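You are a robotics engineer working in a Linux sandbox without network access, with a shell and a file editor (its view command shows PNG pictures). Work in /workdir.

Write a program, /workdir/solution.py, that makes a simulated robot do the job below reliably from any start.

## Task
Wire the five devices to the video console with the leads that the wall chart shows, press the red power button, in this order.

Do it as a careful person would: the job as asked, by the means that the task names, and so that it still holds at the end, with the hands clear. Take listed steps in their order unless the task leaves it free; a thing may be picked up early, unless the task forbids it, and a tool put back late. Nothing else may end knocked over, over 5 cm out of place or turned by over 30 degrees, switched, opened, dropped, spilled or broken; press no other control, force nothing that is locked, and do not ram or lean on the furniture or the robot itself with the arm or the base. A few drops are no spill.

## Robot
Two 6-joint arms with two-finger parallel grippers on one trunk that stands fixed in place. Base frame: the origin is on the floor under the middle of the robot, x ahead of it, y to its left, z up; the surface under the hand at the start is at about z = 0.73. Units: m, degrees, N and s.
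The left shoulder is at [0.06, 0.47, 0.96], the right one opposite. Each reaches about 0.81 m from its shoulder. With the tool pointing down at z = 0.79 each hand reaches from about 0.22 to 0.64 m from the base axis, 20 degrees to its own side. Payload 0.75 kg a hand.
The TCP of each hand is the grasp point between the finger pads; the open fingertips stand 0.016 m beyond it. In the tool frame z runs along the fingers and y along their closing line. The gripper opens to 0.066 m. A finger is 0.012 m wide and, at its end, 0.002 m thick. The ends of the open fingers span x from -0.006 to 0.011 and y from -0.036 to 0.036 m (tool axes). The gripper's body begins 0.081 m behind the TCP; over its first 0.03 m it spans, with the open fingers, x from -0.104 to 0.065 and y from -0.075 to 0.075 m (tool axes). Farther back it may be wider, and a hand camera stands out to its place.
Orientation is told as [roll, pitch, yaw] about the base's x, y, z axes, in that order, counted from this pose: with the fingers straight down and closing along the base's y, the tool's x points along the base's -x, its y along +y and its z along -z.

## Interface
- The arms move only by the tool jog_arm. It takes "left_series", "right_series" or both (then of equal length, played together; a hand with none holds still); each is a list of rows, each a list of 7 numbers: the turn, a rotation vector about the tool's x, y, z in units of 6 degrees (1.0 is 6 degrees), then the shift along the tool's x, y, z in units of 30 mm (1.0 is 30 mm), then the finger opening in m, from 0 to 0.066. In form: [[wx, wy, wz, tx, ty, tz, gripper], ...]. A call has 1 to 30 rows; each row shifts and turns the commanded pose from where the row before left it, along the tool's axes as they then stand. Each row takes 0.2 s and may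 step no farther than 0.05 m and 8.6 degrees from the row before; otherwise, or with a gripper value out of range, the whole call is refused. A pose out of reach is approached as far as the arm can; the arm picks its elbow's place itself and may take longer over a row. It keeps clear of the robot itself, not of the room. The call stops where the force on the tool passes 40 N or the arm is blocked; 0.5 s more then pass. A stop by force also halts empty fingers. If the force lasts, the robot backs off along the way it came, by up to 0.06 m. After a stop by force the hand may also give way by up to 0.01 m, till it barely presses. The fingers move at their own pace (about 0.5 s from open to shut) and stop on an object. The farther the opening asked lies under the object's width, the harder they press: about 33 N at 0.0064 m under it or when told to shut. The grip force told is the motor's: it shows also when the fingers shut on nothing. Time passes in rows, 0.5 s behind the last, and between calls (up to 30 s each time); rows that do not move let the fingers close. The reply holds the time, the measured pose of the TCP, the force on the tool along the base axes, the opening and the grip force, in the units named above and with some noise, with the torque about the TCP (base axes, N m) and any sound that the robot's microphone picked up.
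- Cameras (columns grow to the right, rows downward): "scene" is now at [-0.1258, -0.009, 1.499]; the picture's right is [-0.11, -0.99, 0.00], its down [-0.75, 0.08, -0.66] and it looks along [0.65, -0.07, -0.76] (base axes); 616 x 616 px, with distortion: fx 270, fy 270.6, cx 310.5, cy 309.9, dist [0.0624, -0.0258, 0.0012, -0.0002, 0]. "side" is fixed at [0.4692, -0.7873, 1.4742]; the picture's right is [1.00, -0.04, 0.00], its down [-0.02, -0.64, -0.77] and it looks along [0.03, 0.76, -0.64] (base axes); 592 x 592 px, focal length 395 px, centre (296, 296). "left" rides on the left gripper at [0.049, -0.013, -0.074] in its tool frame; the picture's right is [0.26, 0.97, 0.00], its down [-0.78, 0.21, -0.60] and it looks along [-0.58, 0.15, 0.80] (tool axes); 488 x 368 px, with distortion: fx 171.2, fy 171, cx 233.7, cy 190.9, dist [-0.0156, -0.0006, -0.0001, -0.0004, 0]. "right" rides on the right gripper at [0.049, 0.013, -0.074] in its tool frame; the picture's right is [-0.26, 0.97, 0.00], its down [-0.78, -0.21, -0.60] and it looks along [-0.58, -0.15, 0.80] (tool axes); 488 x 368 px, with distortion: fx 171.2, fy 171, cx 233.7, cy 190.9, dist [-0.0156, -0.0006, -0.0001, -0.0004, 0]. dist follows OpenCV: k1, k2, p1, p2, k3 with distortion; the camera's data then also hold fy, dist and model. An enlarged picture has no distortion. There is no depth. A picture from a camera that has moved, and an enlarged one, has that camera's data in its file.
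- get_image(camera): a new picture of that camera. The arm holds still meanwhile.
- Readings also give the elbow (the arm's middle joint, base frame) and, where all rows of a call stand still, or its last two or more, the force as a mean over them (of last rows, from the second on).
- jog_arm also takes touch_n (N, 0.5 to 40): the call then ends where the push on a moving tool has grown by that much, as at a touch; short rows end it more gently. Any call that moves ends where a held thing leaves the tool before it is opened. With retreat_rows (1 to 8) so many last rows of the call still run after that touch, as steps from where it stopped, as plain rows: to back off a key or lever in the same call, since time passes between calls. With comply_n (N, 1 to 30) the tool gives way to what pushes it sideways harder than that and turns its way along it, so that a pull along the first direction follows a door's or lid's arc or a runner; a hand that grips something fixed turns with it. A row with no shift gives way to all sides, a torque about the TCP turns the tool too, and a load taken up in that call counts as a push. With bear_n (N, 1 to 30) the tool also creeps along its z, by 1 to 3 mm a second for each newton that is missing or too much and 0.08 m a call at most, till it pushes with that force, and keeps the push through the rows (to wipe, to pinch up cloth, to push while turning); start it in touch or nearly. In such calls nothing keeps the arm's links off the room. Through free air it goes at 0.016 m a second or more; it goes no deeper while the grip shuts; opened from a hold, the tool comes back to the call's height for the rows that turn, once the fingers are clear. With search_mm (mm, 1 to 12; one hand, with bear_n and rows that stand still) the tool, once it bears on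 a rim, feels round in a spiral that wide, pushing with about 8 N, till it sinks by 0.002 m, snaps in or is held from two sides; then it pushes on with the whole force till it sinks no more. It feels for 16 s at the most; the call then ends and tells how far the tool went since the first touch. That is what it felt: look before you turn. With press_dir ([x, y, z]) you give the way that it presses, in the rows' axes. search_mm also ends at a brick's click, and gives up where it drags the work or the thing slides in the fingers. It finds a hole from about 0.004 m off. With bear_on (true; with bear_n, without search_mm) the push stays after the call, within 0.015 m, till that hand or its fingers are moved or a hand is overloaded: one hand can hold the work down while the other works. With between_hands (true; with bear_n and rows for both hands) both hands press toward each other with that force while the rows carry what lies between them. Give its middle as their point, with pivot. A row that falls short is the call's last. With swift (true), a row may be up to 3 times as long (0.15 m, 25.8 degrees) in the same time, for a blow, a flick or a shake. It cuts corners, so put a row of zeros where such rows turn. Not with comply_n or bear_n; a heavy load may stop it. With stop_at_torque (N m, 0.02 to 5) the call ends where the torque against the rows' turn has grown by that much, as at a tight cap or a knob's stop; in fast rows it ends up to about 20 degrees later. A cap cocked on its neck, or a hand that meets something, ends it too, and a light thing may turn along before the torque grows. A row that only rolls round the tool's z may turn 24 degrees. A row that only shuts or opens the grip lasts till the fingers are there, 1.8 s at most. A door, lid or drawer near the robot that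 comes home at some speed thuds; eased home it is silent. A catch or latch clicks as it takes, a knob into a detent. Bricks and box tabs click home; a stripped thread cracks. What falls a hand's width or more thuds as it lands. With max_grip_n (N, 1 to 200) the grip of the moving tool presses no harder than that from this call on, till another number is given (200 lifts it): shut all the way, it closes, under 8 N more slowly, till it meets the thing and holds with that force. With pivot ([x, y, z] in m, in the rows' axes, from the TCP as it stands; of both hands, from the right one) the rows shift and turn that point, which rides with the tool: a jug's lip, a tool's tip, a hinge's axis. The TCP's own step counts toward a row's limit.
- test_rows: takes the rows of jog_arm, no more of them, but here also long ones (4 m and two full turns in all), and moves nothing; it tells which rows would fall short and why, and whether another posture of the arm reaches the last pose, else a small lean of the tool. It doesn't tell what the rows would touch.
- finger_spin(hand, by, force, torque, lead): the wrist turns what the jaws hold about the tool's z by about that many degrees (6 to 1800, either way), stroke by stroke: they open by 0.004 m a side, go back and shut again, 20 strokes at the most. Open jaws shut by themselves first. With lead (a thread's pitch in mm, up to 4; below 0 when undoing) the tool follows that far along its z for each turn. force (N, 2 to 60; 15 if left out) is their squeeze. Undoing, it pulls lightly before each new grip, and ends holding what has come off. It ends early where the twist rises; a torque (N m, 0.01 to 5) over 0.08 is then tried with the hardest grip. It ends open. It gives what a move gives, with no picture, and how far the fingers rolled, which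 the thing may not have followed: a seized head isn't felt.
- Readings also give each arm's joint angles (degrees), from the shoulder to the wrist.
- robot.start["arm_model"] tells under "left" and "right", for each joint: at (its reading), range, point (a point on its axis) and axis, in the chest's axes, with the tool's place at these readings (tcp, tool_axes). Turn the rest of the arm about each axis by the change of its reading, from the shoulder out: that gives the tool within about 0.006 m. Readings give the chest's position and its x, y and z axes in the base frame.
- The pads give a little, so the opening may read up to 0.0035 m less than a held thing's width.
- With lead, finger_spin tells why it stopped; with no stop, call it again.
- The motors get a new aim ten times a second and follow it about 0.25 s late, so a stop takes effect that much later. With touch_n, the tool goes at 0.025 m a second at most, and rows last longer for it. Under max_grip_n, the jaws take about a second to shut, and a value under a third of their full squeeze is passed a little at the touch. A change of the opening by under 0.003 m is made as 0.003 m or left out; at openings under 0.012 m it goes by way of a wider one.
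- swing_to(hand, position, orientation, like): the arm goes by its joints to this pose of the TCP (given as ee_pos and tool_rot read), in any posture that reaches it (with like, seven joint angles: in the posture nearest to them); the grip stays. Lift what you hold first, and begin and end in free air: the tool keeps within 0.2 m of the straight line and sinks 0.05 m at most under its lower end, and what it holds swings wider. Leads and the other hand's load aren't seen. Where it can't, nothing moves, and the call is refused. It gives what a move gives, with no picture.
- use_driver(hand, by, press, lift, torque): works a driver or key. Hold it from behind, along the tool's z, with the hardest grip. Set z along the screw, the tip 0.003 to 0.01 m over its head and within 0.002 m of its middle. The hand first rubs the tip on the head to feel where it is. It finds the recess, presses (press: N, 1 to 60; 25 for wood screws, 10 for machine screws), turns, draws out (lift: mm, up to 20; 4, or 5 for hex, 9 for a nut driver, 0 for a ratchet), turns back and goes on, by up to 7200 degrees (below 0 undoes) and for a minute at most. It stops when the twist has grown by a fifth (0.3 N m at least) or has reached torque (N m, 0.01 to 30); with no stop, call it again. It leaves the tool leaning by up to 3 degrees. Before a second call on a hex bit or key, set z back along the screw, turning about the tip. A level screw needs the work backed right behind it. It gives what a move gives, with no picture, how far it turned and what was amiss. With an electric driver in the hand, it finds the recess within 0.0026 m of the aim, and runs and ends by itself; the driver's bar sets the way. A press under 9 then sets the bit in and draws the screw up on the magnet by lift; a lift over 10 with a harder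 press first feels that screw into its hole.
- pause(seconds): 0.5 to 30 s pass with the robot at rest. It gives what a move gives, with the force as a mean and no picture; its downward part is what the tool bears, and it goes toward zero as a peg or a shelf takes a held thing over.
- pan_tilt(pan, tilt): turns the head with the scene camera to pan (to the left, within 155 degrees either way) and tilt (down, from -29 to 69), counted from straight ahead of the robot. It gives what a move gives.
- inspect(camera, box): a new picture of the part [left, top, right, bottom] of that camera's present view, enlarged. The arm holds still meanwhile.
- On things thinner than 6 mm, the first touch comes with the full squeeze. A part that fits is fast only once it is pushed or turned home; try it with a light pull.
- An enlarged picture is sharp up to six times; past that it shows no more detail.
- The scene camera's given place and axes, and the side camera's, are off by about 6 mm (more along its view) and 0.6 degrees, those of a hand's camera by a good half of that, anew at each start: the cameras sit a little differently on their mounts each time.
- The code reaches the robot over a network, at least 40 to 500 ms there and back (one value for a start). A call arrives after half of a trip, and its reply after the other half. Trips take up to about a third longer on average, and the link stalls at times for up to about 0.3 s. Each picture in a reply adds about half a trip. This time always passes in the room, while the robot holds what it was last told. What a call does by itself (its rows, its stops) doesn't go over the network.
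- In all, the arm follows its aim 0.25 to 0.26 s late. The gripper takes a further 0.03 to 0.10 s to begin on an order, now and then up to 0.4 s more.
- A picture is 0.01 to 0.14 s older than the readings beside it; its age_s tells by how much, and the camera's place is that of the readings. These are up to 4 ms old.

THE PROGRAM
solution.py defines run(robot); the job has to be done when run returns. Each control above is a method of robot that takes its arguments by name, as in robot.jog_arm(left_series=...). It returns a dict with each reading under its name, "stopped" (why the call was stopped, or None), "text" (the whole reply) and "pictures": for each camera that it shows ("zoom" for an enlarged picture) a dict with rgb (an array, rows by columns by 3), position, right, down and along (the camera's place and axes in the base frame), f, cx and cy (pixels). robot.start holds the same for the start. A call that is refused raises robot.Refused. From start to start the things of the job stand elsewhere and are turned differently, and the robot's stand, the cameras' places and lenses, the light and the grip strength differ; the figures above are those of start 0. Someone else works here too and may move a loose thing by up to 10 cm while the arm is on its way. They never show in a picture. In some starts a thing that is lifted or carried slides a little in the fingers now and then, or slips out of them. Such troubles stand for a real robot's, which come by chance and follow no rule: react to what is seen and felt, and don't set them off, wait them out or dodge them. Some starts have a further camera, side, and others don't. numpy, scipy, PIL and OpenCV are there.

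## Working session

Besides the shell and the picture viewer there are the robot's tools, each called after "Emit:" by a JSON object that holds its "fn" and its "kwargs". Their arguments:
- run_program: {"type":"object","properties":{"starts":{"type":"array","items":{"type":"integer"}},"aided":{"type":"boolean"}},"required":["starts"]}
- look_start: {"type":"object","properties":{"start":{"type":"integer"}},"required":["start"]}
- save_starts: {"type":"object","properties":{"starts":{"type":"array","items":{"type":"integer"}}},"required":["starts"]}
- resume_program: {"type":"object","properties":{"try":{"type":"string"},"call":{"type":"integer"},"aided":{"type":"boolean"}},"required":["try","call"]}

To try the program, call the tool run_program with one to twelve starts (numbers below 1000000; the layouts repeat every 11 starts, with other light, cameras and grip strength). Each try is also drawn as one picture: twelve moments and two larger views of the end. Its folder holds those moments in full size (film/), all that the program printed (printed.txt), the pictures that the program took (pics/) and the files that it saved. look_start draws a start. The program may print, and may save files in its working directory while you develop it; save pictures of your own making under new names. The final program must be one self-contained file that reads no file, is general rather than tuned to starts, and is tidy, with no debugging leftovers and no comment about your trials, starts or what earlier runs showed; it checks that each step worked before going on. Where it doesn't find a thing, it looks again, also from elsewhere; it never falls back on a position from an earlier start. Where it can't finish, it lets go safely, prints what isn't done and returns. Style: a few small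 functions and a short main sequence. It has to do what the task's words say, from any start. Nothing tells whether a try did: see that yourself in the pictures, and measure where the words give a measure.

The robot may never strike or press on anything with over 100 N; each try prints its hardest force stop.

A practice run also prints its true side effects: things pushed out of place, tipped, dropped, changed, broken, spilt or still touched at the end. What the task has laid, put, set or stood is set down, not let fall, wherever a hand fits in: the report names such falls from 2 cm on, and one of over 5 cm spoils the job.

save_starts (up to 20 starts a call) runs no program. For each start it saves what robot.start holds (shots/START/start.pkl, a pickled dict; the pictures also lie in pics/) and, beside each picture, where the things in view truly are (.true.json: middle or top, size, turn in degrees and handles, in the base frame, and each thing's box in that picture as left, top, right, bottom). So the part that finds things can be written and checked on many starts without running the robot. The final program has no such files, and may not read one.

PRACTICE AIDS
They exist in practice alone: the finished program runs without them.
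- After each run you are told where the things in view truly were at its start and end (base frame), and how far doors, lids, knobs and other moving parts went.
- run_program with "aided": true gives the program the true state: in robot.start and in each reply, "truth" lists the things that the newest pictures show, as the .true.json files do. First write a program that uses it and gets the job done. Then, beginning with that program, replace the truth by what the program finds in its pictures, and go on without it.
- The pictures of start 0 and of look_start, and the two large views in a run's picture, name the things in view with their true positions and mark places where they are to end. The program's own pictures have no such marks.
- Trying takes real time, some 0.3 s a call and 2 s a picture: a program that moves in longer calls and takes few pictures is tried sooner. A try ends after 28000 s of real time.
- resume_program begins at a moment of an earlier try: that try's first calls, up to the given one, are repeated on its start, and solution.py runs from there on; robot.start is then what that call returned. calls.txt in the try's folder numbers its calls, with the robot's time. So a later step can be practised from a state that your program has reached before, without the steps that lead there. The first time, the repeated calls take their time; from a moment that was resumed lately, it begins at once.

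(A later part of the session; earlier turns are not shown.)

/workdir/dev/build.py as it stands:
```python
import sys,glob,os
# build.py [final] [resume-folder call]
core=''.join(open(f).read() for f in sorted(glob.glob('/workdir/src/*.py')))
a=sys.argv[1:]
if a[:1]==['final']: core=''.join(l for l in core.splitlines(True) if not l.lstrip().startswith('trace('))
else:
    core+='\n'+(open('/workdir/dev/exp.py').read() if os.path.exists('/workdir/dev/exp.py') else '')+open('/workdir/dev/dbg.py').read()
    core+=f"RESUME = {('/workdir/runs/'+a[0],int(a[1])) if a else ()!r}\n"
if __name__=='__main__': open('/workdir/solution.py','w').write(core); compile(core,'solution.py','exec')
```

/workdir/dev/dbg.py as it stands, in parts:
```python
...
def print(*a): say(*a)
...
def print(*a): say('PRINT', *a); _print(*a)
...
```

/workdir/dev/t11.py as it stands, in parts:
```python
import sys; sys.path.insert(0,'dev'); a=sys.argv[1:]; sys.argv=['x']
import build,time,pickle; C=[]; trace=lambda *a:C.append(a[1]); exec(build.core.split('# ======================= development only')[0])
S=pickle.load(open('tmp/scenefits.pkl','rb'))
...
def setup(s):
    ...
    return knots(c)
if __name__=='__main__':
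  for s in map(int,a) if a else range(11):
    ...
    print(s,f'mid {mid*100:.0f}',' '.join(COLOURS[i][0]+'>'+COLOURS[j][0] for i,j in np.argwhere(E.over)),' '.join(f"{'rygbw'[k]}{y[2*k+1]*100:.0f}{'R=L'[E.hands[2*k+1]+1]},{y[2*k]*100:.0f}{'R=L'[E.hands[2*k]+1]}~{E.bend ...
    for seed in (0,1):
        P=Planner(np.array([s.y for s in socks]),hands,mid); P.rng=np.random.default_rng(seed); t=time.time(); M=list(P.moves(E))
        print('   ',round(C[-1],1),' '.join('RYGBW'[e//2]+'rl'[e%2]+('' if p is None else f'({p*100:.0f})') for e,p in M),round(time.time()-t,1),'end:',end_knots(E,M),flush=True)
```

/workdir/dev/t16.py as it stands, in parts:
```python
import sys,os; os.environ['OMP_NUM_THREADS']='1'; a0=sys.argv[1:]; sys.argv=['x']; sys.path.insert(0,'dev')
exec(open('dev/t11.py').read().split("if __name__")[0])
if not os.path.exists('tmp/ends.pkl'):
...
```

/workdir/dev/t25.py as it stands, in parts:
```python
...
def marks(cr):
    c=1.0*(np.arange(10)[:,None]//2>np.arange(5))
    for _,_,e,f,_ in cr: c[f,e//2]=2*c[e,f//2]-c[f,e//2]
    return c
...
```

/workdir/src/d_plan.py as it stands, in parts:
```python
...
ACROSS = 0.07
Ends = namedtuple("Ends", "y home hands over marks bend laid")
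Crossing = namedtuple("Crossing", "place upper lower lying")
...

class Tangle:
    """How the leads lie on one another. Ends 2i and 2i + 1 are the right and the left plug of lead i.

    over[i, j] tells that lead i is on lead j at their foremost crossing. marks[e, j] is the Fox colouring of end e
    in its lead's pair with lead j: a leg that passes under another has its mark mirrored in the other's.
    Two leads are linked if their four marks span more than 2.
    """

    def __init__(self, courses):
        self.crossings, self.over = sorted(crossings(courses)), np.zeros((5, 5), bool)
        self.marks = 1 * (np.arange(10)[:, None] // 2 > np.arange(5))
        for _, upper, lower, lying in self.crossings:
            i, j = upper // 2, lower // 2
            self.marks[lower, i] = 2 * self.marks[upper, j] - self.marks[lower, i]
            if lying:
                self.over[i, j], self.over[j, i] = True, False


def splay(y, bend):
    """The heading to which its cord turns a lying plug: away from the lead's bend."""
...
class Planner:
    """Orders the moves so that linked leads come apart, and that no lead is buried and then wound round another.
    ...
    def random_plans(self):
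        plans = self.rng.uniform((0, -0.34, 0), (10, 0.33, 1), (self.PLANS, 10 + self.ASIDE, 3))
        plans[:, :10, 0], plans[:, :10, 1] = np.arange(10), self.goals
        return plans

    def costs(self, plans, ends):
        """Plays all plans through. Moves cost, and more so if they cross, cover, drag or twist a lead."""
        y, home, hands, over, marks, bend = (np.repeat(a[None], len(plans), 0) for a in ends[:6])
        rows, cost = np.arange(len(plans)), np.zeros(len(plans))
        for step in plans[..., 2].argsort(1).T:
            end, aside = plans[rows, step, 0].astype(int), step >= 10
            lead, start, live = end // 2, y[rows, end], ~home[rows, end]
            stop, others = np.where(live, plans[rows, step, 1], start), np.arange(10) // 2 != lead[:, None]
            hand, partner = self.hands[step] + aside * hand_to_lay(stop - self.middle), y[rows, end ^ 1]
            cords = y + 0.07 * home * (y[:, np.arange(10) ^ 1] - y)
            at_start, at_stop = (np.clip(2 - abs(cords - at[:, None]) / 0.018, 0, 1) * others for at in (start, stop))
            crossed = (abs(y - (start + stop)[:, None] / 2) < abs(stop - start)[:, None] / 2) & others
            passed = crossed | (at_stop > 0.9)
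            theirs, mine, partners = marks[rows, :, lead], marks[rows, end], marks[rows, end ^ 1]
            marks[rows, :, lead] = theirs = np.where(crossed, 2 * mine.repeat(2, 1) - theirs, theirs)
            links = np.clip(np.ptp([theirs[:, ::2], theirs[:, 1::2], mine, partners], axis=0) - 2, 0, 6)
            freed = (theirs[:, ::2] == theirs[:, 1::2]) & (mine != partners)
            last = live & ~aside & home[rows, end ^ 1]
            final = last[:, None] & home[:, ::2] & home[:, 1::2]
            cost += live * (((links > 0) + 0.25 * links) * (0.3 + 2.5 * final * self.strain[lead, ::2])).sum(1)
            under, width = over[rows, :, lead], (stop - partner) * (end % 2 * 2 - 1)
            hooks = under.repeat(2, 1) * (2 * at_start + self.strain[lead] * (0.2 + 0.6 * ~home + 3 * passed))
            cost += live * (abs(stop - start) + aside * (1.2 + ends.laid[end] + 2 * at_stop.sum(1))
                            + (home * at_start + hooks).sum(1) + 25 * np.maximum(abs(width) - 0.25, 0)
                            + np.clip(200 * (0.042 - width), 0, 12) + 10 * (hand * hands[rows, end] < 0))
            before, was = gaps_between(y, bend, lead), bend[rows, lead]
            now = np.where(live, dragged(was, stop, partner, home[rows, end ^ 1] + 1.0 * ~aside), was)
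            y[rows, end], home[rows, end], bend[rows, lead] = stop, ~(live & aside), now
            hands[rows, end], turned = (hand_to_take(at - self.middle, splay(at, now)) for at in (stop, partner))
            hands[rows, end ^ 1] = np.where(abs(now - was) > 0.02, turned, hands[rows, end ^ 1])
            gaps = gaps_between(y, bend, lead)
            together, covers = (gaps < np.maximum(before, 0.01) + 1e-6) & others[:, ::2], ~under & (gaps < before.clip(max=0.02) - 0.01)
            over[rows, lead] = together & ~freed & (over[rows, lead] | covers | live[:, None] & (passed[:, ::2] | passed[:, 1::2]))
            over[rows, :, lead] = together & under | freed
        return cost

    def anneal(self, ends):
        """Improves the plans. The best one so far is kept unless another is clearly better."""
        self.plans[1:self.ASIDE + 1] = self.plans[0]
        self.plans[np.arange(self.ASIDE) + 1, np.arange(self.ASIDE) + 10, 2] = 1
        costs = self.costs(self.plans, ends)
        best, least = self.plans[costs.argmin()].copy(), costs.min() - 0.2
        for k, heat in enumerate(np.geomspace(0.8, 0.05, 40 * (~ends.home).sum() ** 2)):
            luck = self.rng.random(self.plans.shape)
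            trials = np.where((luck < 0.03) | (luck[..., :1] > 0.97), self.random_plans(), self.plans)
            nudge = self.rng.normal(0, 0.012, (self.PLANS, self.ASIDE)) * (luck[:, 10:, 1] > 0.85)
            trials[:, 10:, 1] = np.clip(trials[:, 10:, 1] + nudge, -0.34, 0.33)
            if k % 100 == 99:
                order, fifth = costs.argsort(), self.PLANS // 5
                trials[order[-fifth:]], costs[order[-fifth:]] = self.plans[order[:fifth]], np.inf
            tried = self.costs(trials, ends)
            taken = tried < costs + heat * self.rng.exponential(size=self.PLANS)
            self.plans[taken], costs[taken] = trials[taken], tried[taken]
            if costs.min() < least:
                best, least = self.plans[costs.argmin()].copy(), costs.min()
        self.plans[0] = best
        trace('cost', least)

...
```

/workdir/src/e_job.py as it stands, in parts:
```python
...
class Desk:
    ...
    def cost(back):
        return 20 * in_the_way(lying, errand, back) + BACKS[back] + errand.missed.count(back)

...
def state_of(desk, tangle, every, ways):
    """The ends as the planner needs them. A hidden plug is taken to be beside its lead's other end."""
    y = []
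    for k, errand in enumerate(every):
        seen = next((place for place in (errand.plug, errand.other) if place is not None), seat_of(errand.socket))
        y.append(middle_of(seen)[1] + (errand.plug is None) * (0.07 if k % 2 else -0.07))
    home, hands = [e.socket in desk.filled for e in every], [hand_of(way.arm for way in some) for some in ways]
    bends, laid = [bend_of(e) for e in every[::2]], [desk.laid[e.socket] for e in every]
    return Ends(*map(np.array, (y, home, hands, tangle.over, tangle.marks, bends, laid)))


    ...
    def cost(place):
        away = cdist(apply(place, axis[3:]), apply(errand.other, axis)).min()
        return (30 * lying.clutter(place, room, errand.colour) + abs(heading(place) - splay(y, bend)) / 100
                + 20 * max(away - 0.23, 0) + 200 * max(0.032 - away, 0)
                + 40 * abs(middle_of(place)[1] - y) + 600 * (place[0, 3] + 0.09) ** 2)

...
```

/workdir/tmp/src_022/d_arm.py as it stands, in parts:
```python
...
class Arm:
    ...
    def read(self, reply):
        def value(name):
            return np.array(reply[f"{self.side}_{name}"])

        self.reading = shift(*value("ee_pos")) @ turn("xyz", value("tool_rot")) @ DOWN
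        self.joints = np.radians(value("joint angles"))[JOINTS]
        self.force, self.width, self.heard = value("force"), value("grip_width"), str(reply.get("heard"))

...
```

```bash
cd /workdir && cat > dev/ed.py <<'E'
def sub(p,*pairs):
    p='/workdir/'+p; s=open(p).read()
    for a,b in zip(pairs[::2],pairs[1::2]):
        assert s.count(a)==1,(p,a,s.count(a)); s=s.replace(a,b)
    open(p,'w').write(s)
E
python3 - <<'E'
import sys; sys.path.insert(0,'dev')
from ed import sub
sub('src/d_plan.py',
'''            links = np.clip(np.ptp([theirs[:, ::2], theirs[:, 1::2], mine, partners], axis=0) - 2, 0, 6)
            freed = (theirs[:, ::2] == theirs[:, 1::2]) & (mine != partners)
            last = live & ~aside & home[rows, end ^ 1]
            final = last[:, None] & home[:, ::2] & home[:, 1::2]
            cost += live * (((links > 0) + 0.25 * links) * (0.3 + 2.5 * final * self.strain[lead, ::2])).sum(1)
''','''            freed = (theirs[:, ::2] == theirs[:, 1::2]) & (mine != partners)
            links[rows, lead] = links[rows, :, lead] = linking(np.array([theirs[:, ::2], theirs[:, 1::2], mine, partners]))
            cost += 0.1 * live * links.sum((1, 2))
''',
'''        y, home, hands, over, marks, bend = (np.repeat(a[None], len(plans), 0) for a in ends[:6])''',
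'''        y, home, hands, over, marks, links, bend = (np.repeat(a[None], len(plans), 0) for a in ends[:7])''',
'''        return cost
''','''        return cost + 0.6 * (links * self.strain[:, ::2]).sum((1, 2))
''',
'over marks bend laid','over marks links bend laid',
'''                self.over[i, j], self.over[j, i] = True, False
''','''                self.over[i, j], self.over[j, i] = True, False
        right, left = self.marks[::2], self.marks[1::2]
        self.links = linking(np.array([right, left, right.T, left.T]))
''',
'''class Tangle:''','''def linking(marks):
    """How badly two leads are linked, by the marks of their four ends: 0 if they can be drawn apart."""
    span = marks.max(0) - marks.min(0)
    return span.clip(max=7) * (span > 2) * 0.6


class Tangle:''',
'''    Two leads are linked if their four marks span more than 2.
''','')
sub('src/e_job.py','tangle.marks, bends','tangle.marks, tangle.links, bends')
sub('dev/t11.py',"exec(build.core.split('# ======================= development only')[0])",
"""import os
src=build.core.split('# ======================= development only')[0].replace("            before, was = gaps_between","            if len(plans)==1: STEPS.append((bool(live[0]),float(cost[0])))\\n            before, was = gaps_between"); STEPS=[]
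for pair in os.environ.get('SUB','').split(';;'):
    if pair: x,z=pair.split('=>'); assert x in src,x; src=src.replace(x,z)
exec(src)""",
"""        print('   ',round(C[-1],1),' '.join('RYGBW'[e//2]+'rl'[e%2]+('' if p is None else f'({p*100:.0f})') for e,p in M)""",
"""        del STEPS[:]; P.costs(P.plans[:1],E); D=np.diff([0]+[c for l,c in STEPS if l])
        print('   ',round(C[-1],1),' '.join('RYGBW'[e//2]+'rl'[e%2]+('' if p is None else f'({p*100:.0f})')+(f'[{d:.0f}]' if d>(1 if p is None else 2.4) else '') for (e,p),d in zip(M,D))""")
E
(OMP_NUM_THREADS=1 python3 dev/t11.py 1 2 6 > tmp/p1.txt 2>&1 & OMP_NUM_THREADS=1 python3 dev/t11.py 4 3 8 > tmp/p2.txt 2>&1; wait); cat tmp/p1.txt tmp/p2.txt
```

```text
1 mid -1 r>g r22L,16L~8 g11L,4L~16 y-1=,-8R~-13 w-16R,-23R~-25 b-30R,-37R~-33 LLLLRRR=RR rg3
    35.2 Rr(-3)[4] Rl Gr(-7)[11] Wl Gl(4)[3] Rr Bl(-19) Wr[2] Gr Gl(-11)[3] Br Yl[5] Yr[3] Gl[1] Bl 95.9 end: 
    34.0 Rr(-4)[3] Rl Gr(-8)[11] Gl(3)[3] Wl(-18) Bl(-19)[3] Wr[2] Rr Gr Gl(-11) Yl[4] Br Yr[2] Gl Bl Wl 96.9 end: 
2 mid -1 g>r g>y w>y r17L,11L~5 g11=,8=~-3 y-0=,-8R~-5 w-4R,-11R~-13 b-24R,-30R~-40 LLLLRRR=RR yg1
    16.1 Wr(-14) Wl Gr(-4) Wr Yl[3] Yr(21) Gr Gl Bl[5] Yr Rl Br[1] Rr 101.6 end: 
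    13.7 Bl(-19) Br Wr[2] Wl(-28) Gr(-4) Yl[2] Yr(21) Gr Gl Yr Bl[1] Rl Wl Rr 90.7 end: 
6 mid -3 b>w r25L,18L~15 g12L,5L~2 y-2=,-10R~-7 w-15R,-22R~-25 b-29R,-35R~-27 LLLLRRRLRR bw1
    21.9 Bl(-18) Gl(11) Yl[3] Yr(21) Wl Br[1] Wr Gr(-6) Gl(-2) Gr Gl Bl(4)[6] Bl Yr Rr Rl[3] 81.7 end: 
    21.9 Bl(-18) Gl(11) Yl[3] Yr(21) Gr(-6) Wl Br[1] Gl(-1) Wr Gr Gl Bl(4)[6] Bl Yr Rr Rl[3] 59.4 end: 
4 mid -1 r>g r26L,19L~13 g13L,7L~16 y1=,-6R~-8 w-14R,-21R~-17 b-30R,-37R~-35 LLLLRRR=RR rg3
    23.3 Rr(6)[4] Rl(10) Yl[2] Yr(21) Gr(-7)[3] Wl Gl(-3)[3] Gr Gl Rl[1] Bl[3] Wr[2] Rr[1] Br Yr 97.3 end: 
    24.0 Rr(6)[4] Rl(13)[3] Yl[2] Yr(21) Gr(-7)[3] Wl Gl(-3)[3] Gr Rr[1] Yr Gl Bl[3] Rl Wr[2] Br 97.6 end: 
3 mid -2 g>y r25L,18L~20 g10L,3=~1 y-1L,-8R~-1 w-14R,-21R~-16 b-27R,-34R~-30 LLLLRRR=RR yg1
    17.4 Gr(-5) Gl(2)[5] Rr Yr(-8) Rl Yl(13) Yr(6) Wl Yl Gr Gl Bl[2] Wr(-29)[3] Br Wr Yr 75.3 end: 
    17.6 Gr(-5) Gl(2)[5] Rr Rl Yl(13) Yr(-8) Yr Wl Yl Gr Gl Bl[2] Wr(-28)[3] Br Wr 67.0 end: 
8 mid 4 y>g w>b r27L,19L~22 g4=,-3=~-1 y2=,-6R~-4 w-14R,-20R~-26 b-31R,-36R~-24 LL=LRRRRRR bw1
    8.0 Wl Wr Rr Rl Yl(20) Yr(1) Yl Yr(20) Gr Bl(-19) Gl Br Yr Bl 59.3 end: 
    8.7 Wl Wr Rr Rl Yl[2] Gl(2)[3] Yr Gr Gl Bl(-19) Br Bl 62.7 end: 
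```

```bash
cd /workdir && cat > dev/t27.py <<'E'
# evaluate hand-made plans: t27.py layout "plan" ...
import sys,re; A=sys.argv[1:]; sys.argv=['x']; sys.path.insert(0,'dev')
exec(open('dev/t11.py').read().split("if __name__")[0])
E,hands,mid=setup(int(A[0])); P=Planner(np.array([s.y for s in socks]),hands,mid)
for text in A[1:]:
    plan=P.random_plans()[:1]; plan[0,:,2]=2; k=10; W=text.split()
    for t,w in enumerate(W):
        e='RYGBW'.index(w[0])*2+(w[1]=='l')
        if '(' in w: plan[0,k]=e,float(w[3:-1])/100,t/30; k+=1
        else: plan[0,e,2]=t/30
    plan[0,:10,2]=np.minimum(plan[0,:10,2],1.5)
    del STEPS[:]; c=P.costs(plan,E)[0]; D=np.diff([0]+[c for l,c in STEPS if l])
    print(round(c,1),' '.join(f'{w}[{d:.1f}]' for w,d in zip(W,D)))
E
python3 dev/t27.py 1 "Rr(1.5) Rl(7.5) Yl Yr(21) Gr(-7) Gl(-2.5) Wl Gr Gl Rl Rr Yr Bl(-19) Wr Br Bl" "Rr(-4.5) Rl(7.5) Gr(-7) Wl Gr Gl(-4) Gl Rl Rr Yl Yr Bl(-19) Wr Br Bl" "Yr(-12) Yl(-7) Rr(0) Rl(7.5) Gr(-4) Gl(-1) Rl Rr Yl(5) Yr(1) Yl Yr Wl Gr Gl Bl(-19) Wr Br Bl"  "Yl(22) Rr(0) Rl(7.5) Yl Yr(21) Gr(-7) Gl(-2.5) Wl Gr Gl Rl Rr Yr Bl(-19) Wr Br Bl"
```

```text
35.7 Rr(1.5)[3.5] Rl(7.5)[2.5] Yl[2.3] Yr(21)[1.5] Gr(-7)[3.3] Gl(-2.5)[3.3] Wl[0.1] Gr[7.5] Gl[1.0] Rl[0.1] Rr[0.1] Yr[6.6] Bl(-19)[1.4] Wr[2.2] Br[0.1] Bl[0.2]
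74.4 Rr(-4.5)[2.9] Rl(7.5)[2.5] Gr(-7)[4.5] Wl[0.1] Gr[15.7] Gl(-4)[5.2] Gl[1.0] Rl[0.9] Rr[10.3] Yl[5.5] Yr[10.3] Bl(-19)[2.1] Wr[2.9] Br[0.8] Bl[0.9]
44.2 Yr(-12)[1.8] Yl(-7)[1.9] Rr(0)[1.7] Rl(7.5)[2.5] Gr(-4)[2.0] Gl(-1)[5.7] Rl[3.3] Rr[5.3] Yl(5)[1.3] Yr(1)[3.5] Yl[0.2] Yr[0.0] Wl[0.1] Gr[10.9] Gl[0.0] Bl(-19)[1.4] Wr[2.2] Br[0.1] Bl[0.2]
45.3 Yl(22)[5.2] Rr(0)[3.3] Rl(7.5)[6.1] Yl[2.1] Yr(21)[1.5] Gr(-7)[3.3] Gl(-2.5)[4.6] Wl[0.1] Gr[7.5] Gl[1.0] Rl[0.1] Rr[0.1] Yr[6.6] Bl(-19)[1.4] Wr[2.2] Br[0.1] Bl[0.2]
```

```bash
cd /workdir && python3 - <<'E'
import sys; sys.path.insert(0,'dev')
from ed import sub
sub('src/d_plan.py',
'''            luck = self.rng.random(self.plans.shape)
            trials = np.where((luck < 0.03) | (luck[..., :1] > 0.97), self.random_plans(), self.plans)
            nudge = self.rng.normal(0, 0.012, (self.PLANS, self.ASIDE)) * (luck[:, 10:, 1] > 0.85)
            trials[:, 10:, 1] = np.clip(trials[:, 10:, 1] + nudge, -0.34, 0.33)
''','''            trials = self.variants()
''',
'''    def anneal(self, ends):''','''    def variants(self):
        """The plans with some steps drawn anew or nudged. In some, a plug is laid aside and plugged in later."""
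        luck, fresh = self.rng.random(self.plans.shape), self.random_plans()
        plans = np.where((luck < 0.025) | (luck[..., :1] > 0.975), fresh, self.plans)
        nudge = self.rng.normal(0, 0.012, (self.PLANS, self.ASIDE)) * (luck[:, 10:, 1] > 0.85)
        plans[:, 10:, 1] = np.clip(plans[:, 10:, 1] + nudge, -0.34, 0.33)
        rows = np.flatnonzero(luck[:, 0, 1] < 0.25)
        step = self.rng.integers(10, 10 + self.ASIDE, len(rows))
        end = fresh[rows, step, 0].astype(int)
        plans[rows, step] = np.c_[end, fresh[rows, step, 1], plans[rows, end, 2]]
        plans[rows, end, 2] += (1 - plans[rows, end, 2]) * fresh[rows, step, 2]
        return plans

    def anneal(self, ends):''')
E
sed -i 's/for seed in (0,1):/for seed in range(int(os.environ.get("N",2))):/' dev/t11.py
(N=4 OMP_NUM_THREADS=1 python3 dev/t11.py 1 > tmp/p1.txt 2>&1 & N=4 SUB='geomspace(0.8, 0.05=>geomspace(1.6, 0.1' OMP_NUM_THREADS=1 python3 dev/t11.py 1 > tmp/p2.txt 2>&1; wait); cat tmp/p1.txt tmp/p2.txt
```

```text
1 mid -1 r>g r22L,16L~8 g11L,4L~16 y-1=,-8R~-13 w-16R,-23R~-25 b-30R,-37R~-33 LLLLRRR=RR rg3
    34.3 Yl[3] Rr(-3)[3] Yr(14) Rl[3] Gr(-7)[11] Wl Gl(0)[5] Rr[1] Bl(-19) Wr[2] Yr Gr[2] Gl Br Bl 74.0 end: 
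    31.9 Rr(1)[4] Yr(-3)[7] Rl Gr(-7)[9] Wl Gl(4)[4] Bl(-18) Wr[2] Br Rr Gr Gl Yl[3] Yr Bl 76.9 end: 
    33.5 Rr(1)[4] Rl Yl[3] Yr(20) Gr(-7)[11] Wl Gl(4)[6] Bl(-18) Wr[2] Rr[1] Gr[3] Gl Br Bl Yr 75.5 end: 
    39.7 Rl(20) Yl[3] Gr(-5)[8] Gl(-1)[7] Yr Rr[1] Wl Bl(-19) Rl[1] Wr[2] Gr[2] Br Gl Bl 59.9 end: rg3
1 mid -1 r>g r22L,16L~8 g11L,4L~16 y-1=,-8R~-13 w-16R,-23R~-25 b-30R,-37R~-33 LLLLRRR=RR rg3
    34.3 Yl[3] Rr(-3)[3] Yr(14) Rl[3] Gr(-7)[11] Gl(0)[6] Rr[1] Wl Yr Bl(-19) Wr[2] Gr[2] Gl Br Bl 65.1 end: 
    34.3 Yl[3] Rr(-3)[3] Yr(14) Rl[3] Gr(-7)[11] Wl Gl(0)[5] Bl(-18) Rr[1] Yr Wr[2] Br Gr[2] Gl Bl 76.2 end: 
    31.4 Rr(-4)[3] Rl Gr(-8)[11] Wl(-18) Gl(4)[3] Rr Gr Gl(-11) Yl[4] Yr[2] Gl Wl Bl(-19) Wr[2] Br Bl 92.0 end: 
    34.3 Yl[3] Rr(-3)[3] Yr(14) Rl[3] Gr(-7)[11] Wl Gl(0)[5] Bl(-18) Rr[1] Wr[2] Yr Br Gr[2] Gl Bl 99.9 end: 
```

```bash
cd /workdir && python3 dev/t27.py 1 "Rr(1.5) Rl(7.5) Yl Yr(21) Wl Gr(-5) Gl(-1) Gr Gl Rl Rr Yr Bl(-19) Wr Br Bl" "Rr(1.5) Rl(7.5) Yl Yr(14) Wl Gr(-5) Gl(-1) Gr Gl Rl Rr Yr Bl(-19) Wr Br Bl" "Rr(1.5) Rl(7.5) Yl Yr(21) Gr(-7) Gl(-2) Gr Gl Wl Rr(4) Rl(12) Yr(8) Rl Rr Yr Bl(-19) Wr Br Bl" "Rr(1.5) Rl(7.5) Yl Yr(21) Gr(-7) Gl(-2) Gr Gl Wl Rl Rr Yr Bl(-19) Wr Br Bl" "Rr(1.5) Rl(7.5) Yl Yr(21) Gr(-7) Gl(-2) Gr Gl Wl Rl(13) Rr Rl Yr Bl(-19) Wr Br Bl" "Rr(1.5) Rl(7.5) Yl Yr(12) Gr(-7) Gl(-2) Gr Gl Wl Rl Rr Yr Bl(-19) Wr Br Bl"
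```

```text
40.9 Rr(1.5)[3.5] Rl(7.5)[2.5] Yl[2.3] Yr(21)[1.5] Wl[0.1] Gr(-5)[3.3] Gl(-1)[4.9] Gr[12.1] Gl[0.0] Rl[0.1] Rr[0.1] Yr[6.6] Bl(-19)[1.4] Wr[2.2] Br[0.1] Bl[0.2]
49.3 Rr(1.5)[3.5] Rl(7.5)[2.5] Yl[2.3] Yr(14)[1.6] Wl[0.1] Gr(-5)[3.3] Gl(-1)[5.1] Gr[12.1] Gl[0.0] Rl[4.1] Rr[1.1] Yr[6.1] Bl(-19)[1.8] Wr[2.6] Br[0.5] Bl[0.5]
47.1 Rr(1.5)[3.5] Rl(7.5)[2.5] Yl[2.3] Yr(21)[1.5] Gr(-7)[3.3] Gl(-2)[3.4] Gr[2.1] Gl[0.0] Wl[6.5] Rr(4)[2.6] Rl(12)[1.2] Yr(8)[1.3] Rl[1.0] Rr[4.4] Yr[3.8] Bl(-19)[1.8] Wr[2.6] Br[0.5] Bl[0.5]
35.8 Rr(1.5)[3.5] Rl(7.5)[2.5] Yl[2.3] Yr(21)[1.5] Gr(-7)[3.3] Gl(-2)[3.4] Gr[2.1] Gl[0.0] Wl[6.5] Rl[0.1] Rr[0.1] Yr[6.6] Bl(-19)[1.4] Wr[2.2] Br[0.1] Bl[0.2]
37.0 Rr(1.5)[3.5] Rl(7.5)[2.5] Yl[2.3] Yr(21)[1.5] Gr(-7)[3.3] Gl(-2)[3.4] Gr[2.1] Gl[0.0] Wl[6.5] Rl(13)[1.3] Rr[0.1] Rl[0.0] Yr[6.6] Bl(-19)[1.4] Wr[2.2] Br[0.1] Bl[0.2]
47.2 Rr(1.5)[3.5] Rl(7.5)[2.5] Yl[2.3] Yr(12)[3.4] Gr(-7)[3.3] Gl(-2)[5.4] Gr[2.1] Gl[0.0] Wl[6.5] Rl[4.1] Rr[1.1] Yr[5.4] Bl(-19)[1.8] Wr[2.6] Br[0.5] Bl[0.5]
```

```bash
cd /workdir && python3 - <<'E'
import sys; sys.path.insert(0,'dev')
from ed import sub
s=open('src/d_plan.py').read()
a=s.index('            theirs, mine, partners ='); b=s.index('            under, width =')
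blk=s[a:b]; s=s[:a]+s[b:]
blk=blk.replace("            cost += 0.1 * live * links.sum((1, 2))\n","")
s=s.replace("            before, was = gaps_between",blk+"            before, was = gaps_between")
s=s.replace("""            hooks = under.repeat(2, 1) * (2 * at_start + self.strain[lead] * (0.2 + 0.6 * ~home + 3 * passed))
""","""            wound = passed * (1.6 + 1.5 * links[rows, lead].repeat(2, 1))
            hooks = under.repeat(2, 1) * (2 * at_start + self.strain[lead] * (0.2 + 0.6 * ~home + wound))
""").replace("+ np.clip(200 * (0.042 - width), 0, 12) + 10 * (hand * hands[rows, end] < 0))","+ np.clip(200 * (0.042 - width), 0, 12) + 10 * (hand * hands[rows, end] < 0)\n                            + 0.1 * links.sum((1, 2)))")
open('src/d_plan.py','w').write(s)
E
(N=3 OMP_NUM_THREADS=1 python3 dev/t11.py 1 2 > tmp/p1.txt 2>&1 & N=2 OMP_NUM_THREADS=1 python3 dev/t11.py 4 3 6 > tmp/p2.txt 2>&1; wait); cat tmp/p1.txt tmp/p2.txt
```

```text
1 mid -1 r>g r22L,16L~8 g11L,4L~16 y-1=,-8R~-13 w-16R,-23R~-25 b-30R,-37R~-33 LLLLRRR=RR rg3
    34.1 Rr(-3)[4] Rl(7)[3] Gr(-7)[3] Wl Bl(-18) Rl[6] Gl(2)[3] Wr[2] Rr Gr Yl[8] Br Yr Gl[1] Bl 101.7 end: 
    34.1 Rr(-3)[4] Rl(7)[3] Gr(-7)[3] Rl[7] Wl Gl(2)[3] Bl(-19) Rr Wr[2] Gr Yl[8] Br Yr Gl[1] Bl 93.8 end: 
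    25.2 Rr(2)[4] Rl(8)[3] Yl[2] Yr(20) Wl Gr(-6)[3] Gl(-2)[3] Gr[2] Bl(-18) Gl Wr[2] Rl[1] Rr[1] Br Bl Yr 71.4 end: 
2 mid -1 g>r g>y w>y r17L,11L~5 g11=,8=~-3 y-0=,-8R~-5 w-4R,-11R~-13 b-24R,-30R~-40 LLLLRRR=RR yg1
    15.0 Wr(-18) Wl Gr(-4) Wr Yl[3] Yr(21) Gr Gl Bl[4] Br[1] Yr Rl Rr 97.3 end: 
    13.9 Wr(-13) Wl Gr(-4) Bl(-20) Br Wr Yl[3] Yr(21) Gr Gl Yr Rr Bl[2] Rl 91.1 end: 
    15.0 Wr(-15) Wl Gr(-4) Wr Yl[3] Yr(21) Gr Gl Yr Bl[4] Rl Rr Br[1] 93.4 end: 
4 mid -1 r>g r26L,19L~13 g13L,7L~16 y1=,-6R~-8 w-14R,-21R~-17 b-30R,-37R~-35 LLLLRRR=RR rg3
    19.9 Rr(6)[4] Rl(10) Yr(-3) Gr(-7) Gl(-2)[3] Wl Bl(-17) Wr[2] Gr Gl Rl Rr Br Yl[3] Yr Bl 73.1 end: 
    36.6 Yr(-3) Rr(-2)[5] Wl Bl(-17) Wr[2] Gr(-7)[13] Gl(2)[7] Rl Rr Gr Br Gl Yl[3] Yr Bl 87.0 end: 
3 mid -2 g>y r25L,18L~20 g10L,3=~1 y-1L,-8R~-1 w-14R,-21R~-16 b-27R,-34R~-30 LLLLRRR=RR yg1
    17.4 Gr(-5) Yl(6) Wr Yr(1) Yl Yr(21) Gl(1) Wl Gr Gl Yr Bl[4] Rr Rl[3] Br[1] 87.4 end: 
    17.4 Gr(-5) Wr Yl(14) Yr(2) Yl Yr(21) Wl Gl(1) Gr Gl Bl[4] Br[1] Yr Rr Rl[3] 79.0 end: 
6 mid -3 b>w r25L,18L~15 g12L,5L~2 y-2=,-10R~-7 w-15R,-22R~-25 b-29R,-35R~-27 LLLLRRRLRR bw1
    23.3 Bl(-18) Yl[3] Gr(-5)[3] Gl(-0)[3] Yr(9) Wl Br[1] Wr Gr Gl Bl(4)[4] Bl Yr Rr Rl[3] 94.0 end: 
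    20.9 Bl(-18) Gl(11) Yl[3] Yr(21) Gr(-6) Wl Br[1] Wr Gl(-2) Gr Gl Bl(4)[4] Bl Yr Rr Rl[3] 94.5 end: 
```

```bash
cd /workdir && python3 - <<'E'
import sys; sys.path.insert(0,'dev')
from ed import sub
sub('src/d_plan.py','+ 0.1 * links.sum((1, 2)))','+ 0.3 * ~aside * links.sum((1, 2)))','(1.6 + 1.5 * links','(1.6 + 3 * links')
E
(N=3 OMP_NUM_THREADS=1 python3 dev/t11.py 1 4 > tmp/p1.txt 2>&1 & N=3 SUB='k % 100 == 99=>k % 200 == 199;;geomspace(0.8, 0.05=>geomspace(1.5, 0.07' OMP_NUM_THREADS=1 python3 dev/t11.py 1 4 > tmp/p2.txt 2>&1; wait); cat tmp/p1.txt tmp/p2.txt
```

```text
1 mid -1 r>g r22L,16L~8 g11L,4L~16 y-1=,-8R~-13 w-16R,-23R~-25 b-30R,-37R~-33 LLLLRRR=RR rg3
    27.2 Rr(2)[3] Rl(7)[2] Wl Bl(-18) Wr[2] Gr(-7)[4] Gr Yl[8] Br Yr(21) Gl(-2) Gl Rl[1] Rr[1] Bl Yr 73.6 end: 
    27.7 Rr(2)[3] Rl(8)[2] Wl Bl(-19) Wr[2] Gr(-7)[4] Gr Yl[8] Gl(-4)[3] Rl[1] Br Rr[1] Yr Gl Bl 69.0 end: 
    22.0 Rr(2)[3] Rl(7)[2] Yl[2] Yr(21) Wl Bl(-19) Wr[2] Gr(-7)[3] Br Gl(-3)[3] Gr Gl Rl[1] Rr[1] Bl Yr 70.9 end: 
4 mid -1 r>g r26L,19L~13 g13L,7L~16 y1=,-6R~-8 w-14R,-21R~-17 b-30R,-37R~-35 LLLLRRR=RR rg3
    21.2 Yr(-3) Rr(6)[3] Rl(10) Gr(-8) Gr[1] Gl(-7) Gl Rl Rr Yl[2] Bl(-10) Yr Wr[2] Br Bl Wl[4] 67.6 end: 
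    19.0 Rr(6)[3] Yr(-3) Rl(10) Wl Bl(-17) Wr[2] Gr(-7) Br Gl(-2)[3] Gr Gl Rl Rr Yl[3] Yr Bl 89.4 end: 
    19.0 Yr(-3) Rr(6)[3] Rl(10) Wl Bl(-17) Wr[2] Gr(-7) Gl(2)[3] Gr Rl Gl Rr Yl[3] Br Yr Bl 97.4 end: 
1 mid -1 r>g r22L,16L~8 g11L,4L~16 y-1=,-8R~-13 w-16R,-23R~-25 b-30R,-37R~-33 LLLLRRR=RR rg3
    23.2 Rr(2)[3] Rl(7)[2] Yr(-3)[7] Wl Bl(-18) Wr[2] Gr(-7) Gr Br Gl(-7) Rl Rr Gl Yl[3] Yr Bl 74.6 end: 
    22.3 Rr(3)[3] Rl(8)[2] Yl[2] Yr(21) Wl Bl(-18) Wr[2] Gr(-7)[3] Gl(-3)[3] Br Gr Rl[1] Rr[1] Gl Bl Yr 64.9 end: 
    30.5 Rr(2)[3] Rl(7)[2] Yl[2] Yr(20) Wl Gr[12] Gl(-4) Gl Bl[3] Rl[1] Rr[1] Yr Wr[2] Br 83.3 end: 
4 mid -1 r>g r26L,19L~13 g13L,7L~16 y1=,-6R~-8 w-14R,-21R~-17 b-30R,-37R~-35 LLLLRRR=RR rg3
    19.0 Rr(6)[3] Yr(-3) Rl(10) Wl Bl(-17) Wr[2] Gr(-7) Gl(-2)[3] Gr Rl Gl Rr Yl[3] Yr Br Bl 86.1 end: 
    19.0 Rr(5)[3] Rl(10) Yr(-3) Wl Bl(-17) Wr[2] Gr(-7) Gl(1)[3] Gr Rl Rr Gl Yl[3] Yr Br Bl 53.9 end: 
    19.0 Rr(6)[3] Yr(-3) Rl(10) Wl Bl(-17) Wr[2] Gr(-7) Gl(2)[3] Gr Br Rl Rr Gl Yl[3] Yr Bl 87.3 end: 
```

```bash
cd /workdir && sed -i 's/k % 100 == 99/k % 200 == 199/; s/geomspace(0.8, 0.05/geomspace(1.2, 0.06/' src/d_plan.py && python3 dev/build.py && cp -r src tmp/src_023
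```

```text
(no output)
```

Emit:
{"fn": "run_program", "kwargs": {"starts": [78,70,46,30]}}

```text
start 78: the program ran to its end; ended at 1213 s after 486 calls; force stops 0; side effects: none; picture: runs/023_start78/film.png
truly, at the start (base frame, m): yellow lead middle [0.323, -0.09, 0.732]; yellow plug middle [0.422, -0.006, 0.736], turned -66.0 degrees; yellow plug middle [0.452, -0.071, 0.736], turned -66.0 degrees; red lead middle [0.301, 0.128, 0.734]; red plug middle [0.385, 0.228, 0.736], turned -56.0 degrees; red plug middle [0.425, 0.167, 0.736], turned -56.0 degrees; green lead middle [0.335, 0.144, 0.733]; green plug middle [0.466, 0.112, 0.736], turned -120.0 degrees; green plug middle [0.426, 0.05, 0.736], turned -115.0 degrees; blue lead middle [0.311, -0.323, 0.732]; blue plug middle [0.435, -0.29, 0.735], turned -83.0 degrees; blue plug middle [0.436, -0.362, 0.735], turned -95.0 degrees; white lead middle [0.317, -0.229, 0.732]; white plug middle [0.421, -0.152, 0.735], turned -68.0 degrees; white plug middle [0.447, -0.22, 0.735], turned -70.0 degrees; red power button middle [0.591, -0.063, 0.789], slid to -0.0 (shut 0.0, open 0.003)
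truly, at the end (base frame, m): yellow lead middle [0.395, 0.157, 0.744]; yellow plug middle [0.511, 0.262, 0.758], turned -90.0 degrees; yellow plug middle [0.511, 0.051, 0.758], turned -90.0 degrees; red lead middle [0.387, 0.141, 0.742]; red plug middle [0.51, 0.175, 0.758], turned -90.0 degrees; red plug middle [0.51, 0.095, 0.758], turned -90.0 degrees; green lead middle [0.387, -0.096, 0.742]; green plug middle [0.513, -0.037, 0.758], turned -90.0 degrees; green plug middle [0.513, -0.148, 0.758], turned -90.0 degrees; blue lead middle [0.399, -0.116, 0.745]; blue plug middle [0.51, 0.007, 0.758], turned -90.0 degrees; blue plug middle [0.511, -0.237, 0.758], turned -90.0 degrees; white lead middle [0.401, -0.206, 0.742]; white plug middle [0.51, -0.081, 0.758], turned -90.0 degrees; white plug middle [0.511, -0.33, 0.758], turned -90.0 degrees; red power button middle [0.591, -0.063, 0.789], slid to -0.0 (shut 0.0, open 0.003)
truly, parts that move: red power button slides from 0 (shut) to 3 (open) mm: -0 at the start, -0 to 2.4 on the way, -0 at the end
The five devices are wired and the console is on.

start 70: the program ran to its end; ended at 1280 s after 499 calls; force stops 0; side effects: none; picture: runs/023_start70/film.png
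truly, at the start (base frame, m): yellow lead middle [0.343, -0.051, 0.732]; yellow plug middle [0.453, 0.019, 0.736], turned -74.0 degrees; yellow plug middle [0.474, -0.05, 0.736], turned -74.0 degrees; red lead middle [0.317, 0.175, 0.735]; red plug middle [0.411, 0.269, 0.735], turned -60.0 degrees; red plug middle [0.441, 0.202, 0.736], turned -60.0 degrees; green lead middle [0.323, 0.149, 0.733]; green plug middle [0.458, 0.141, 0.736], turned -109.0 degrees; green plug middle [0.43, 0.074, 0.736], turned -105.0 degrees; blue lead middle [0.326, -0.341, 0.732]; blue plug middle [0.447, -0.293, 0.735], turned -85.0 degrees; blue plug middle [0.454, -0.365, 0.735], turned -85.0 degrees; white lead middle [0.309, -0.161, 0.732]; white plug middle [0.436, -0.132, 0.735], turned -93.0 degrees; white plug middle [0.432, -0.204, 0.735], turned -93.0 degrees; red power button middle [0.591, -0.063, 0.789], slid to -0.0 (shut 0.0, open 0.003)
truly, at the end (base frame, m): yellow lead middle [0.395, 0.157, 0.745]; yellow plug middle [0.511, 0.262, 0.758], turned -90.0 degrees; yellow plug middle [0.511, 0.051, 0.759], turned -90.0 degrees; red lead middle [0.387, 0.139, 0.742]; red plug middle [0.51, 0.175, 0.758], turned -90.0 degrees; red plug middle [0.51, 0.095, 0.758], turned -90.0 degrees; green lead middle [0.387, -0.096, 0.742]; green plug middle [0.513, -0.037, 0.758], turned -90.0 degrees; green plug middle [0.513, -0.148, 0.758], turned -90.0 degrees; blue lead middle [0.399, -0.116, 0.745]; blue plug middle [0.51, 0.007, 0.758], turned -90.0 degrees; blue plug middle [0.51, -0.237, 0.758], turned -90.0 degrees; white lead middle [0.4, -0.206, 0.742]; white plug middle [0.51, -0.082, 0.758], turned -89.0 degrees; white plug middle [0.51, -0.33, 0.758], turned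 -90.0 degrees; red power button middle [0.591, -0.063, 0.789], slid to -0.0 (shut 0.0, open 0.003)
truly, parts that move: red power button slides from 0 (shut) to 3 (open) mm: -0 at the start, -0 to 3 on the way, -0 at the end
A step went wrong: the right arm was stopped in row 7 (right hand): the held thing left the tool; the commanded pose is now the measured one.
The five devices are wired and the console is on.

start 46: the program ran to its end; ended at 1356 s after 523 calls; force stops 0; side effects: none; picture: runs/023_start46/film.png
truly, at the start (base frame, m): yellow lead middle [0.331, -0.034, 0.733]; yellow plug middle [0.453, 0.004, 0.736], turned -92.0 degrees; yellow plug middle [0.459, -0.069, 0.736], turned -92.0 degrees; red lead middle [0.344, 0.085, 0.732]; red plug middle [0.431, 0.177, 0.735], turned -62.0 degrees; red plug middle [0.473, 0.119, 0.735], turned -58.0 degrees; green lead middle [0.294, 0.031, 0.734]; green plug middle [0.374, 0.117, 0.736], turned -63.0 degrees; green plug middle [0.426, 0.085, 0.739], turned -56.0 degrees; blue lead middle [0.27, -0.341, 0.732]; blue plug middle [0.352, -0.239, 0.735], turned -55.0 degrees; blue plug middle [0.393, -0.298, 0.735], turned -55.0 degrees; white lead middle [0.327, -0.098, 0.733]; white plug middle [0.432, -0.029, 0.735], turned -78.0 degrees; white plug middle [0.463, -0.103, 0.735], turned -80.0 degrees; red power button middle [0.591, -0.063, 0.789], slid to -0.0 (shut 0.0, open 0.003)
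truly, at the end (base frame, m): yellow lead middle [0.395, 0.157, 0.745]; yellow plug middle [0.511, 0.262, 0.758], turned -90.0 degrees; yellow plug middle [0.511, 0.051, 0.758], turned -90.0 degrees; red lead middle [0.387, 0.135, 0.742]; red plug middle [0.51, 0.175, 0.758], turned -90.0 degrees; red plug middle [0.51, 0.095, 0.758], turned -90.0 degrees; green lead middle [0.389, -0.075, 0.742]; green plug middle [0.513, -0.037, 0.758], turned -90.0 degrees; green plug middle [0.513, -0.148, 0.758], turned -90.0 degrees; blue lead middle [0.403, -0.132, 0.745]; blue plug middle [0.51, 0.007, 0.757], turned -90.0 degrees; blue plug middle [0.51, -0.237, 0.758], turned -90.0 degrees; white lead middle [0.405, -0.187, 0.744]; white plug middle [0.511, -0.081, 0.758], turned -90.0 degrees; white plug middle [0.511, -0.33, 0.758], turned -90.0 degrees; red power button middle [0.591, -0.063, 0.789], slid to -0.0 (shut 0.0, open 0.003)
truly, parts that move: red power button slides from 0 (shut) to 3 (open) mm: -0 at the start, -0 to 3 on the way, -0 at the end
The five devices are wired and the console is on.

start 30: the program ran to its end; ended at 1537 s after 533 calls; force stops 0; side effects: none; picture: runs/023_start30/film.png
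truly, at the start (base frame, m): yellow lead middle [0.354, -0.071, 0.733]; yellow plug middle [0.476, -0.028, 0.736], turned -86.0 degrees; yellow plug middle [0.481, -0.1, 0.736], turned -86.0 degrees; red lead middle [0.355, 0.19, 0.732]; red plug middle [0.48, 0.224, 0.735], turned -91.0 degrees; red plug middle [0.479, 0.152, 0.735], turned -91.0 degrees; green lead middle [0.281, -0.028, 0.732]; green plug middle [0.411, 0.0, 0.736], turned -94.0 degrees; green plug middle [0.406, -0.072, 0.736], turned -94.0 degrees; blue lead middle [0.336, -0.31, 0.733]; blue plug middle [0.459, -0.351, 0.735], turned -118.0 degrees; blue plug middle [0.42, -0.41, 0.735], turned -126.0 degrees; white lead middle [0.278, -0.262, 0.733]; white plug middle [0.385, -0.182, 0.735], turned -66.0 degrees; white plug middle [0.4, -0.241, 0.736], turned -59.0 degrees; red power button middle [0.591, -0.113, 0.789], slid to -0.0 (shut 0.0, open 0.003)
truly, at the end (base frame, m): yellow lead middle [0.395, 0.104, 0.745]; yellow plug middle [0.511, 0.212, 0.758], turned -90.0 degrees; yellow plug middle [0.511, 0.001, 0.758], turned -90.0 degrees; red lead middle [0.388, 0.101, 0.742]; red plug middle [0.51, 0.125, 0.758], turned -91.0 degrees; red plug middle [0.511, 0.045, 0.758], turned -90.0 degrees; green lead middle [0.387, -0.139, 0.742]; green plug middle [0.513, -0.087, 0.758], turned -90.0 degrees; green plug middle [0.513, -0.198, 0.758], turned -90.0 degrees; blue lead middle [0.399, -0.167, 0.745]; blue plug middle [0.511, -0.043, 0.758], turned -90.0 degrees; blue plug middle [0.51, -0.287, 0.758], turned -90.0 degrees; white lead middle [0.401, -0.255, 0.742]; white plug middle [0.51, -0.131, 0.758], turned -90.0 degrees; white plug middle [0.511, -0.38, 0.758], turned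 -90.0 degrees; red power button middle [0.591, -0.113, 0.789], slid to -0.0 (shut 0.0, open 0.003)
truly, parts that move: red power button slides from 0 (shut) to 3 (open) mm: -0 at the start, -0 to 2 on the way, -0 at the end
The five devices are wired and the console is on.
```

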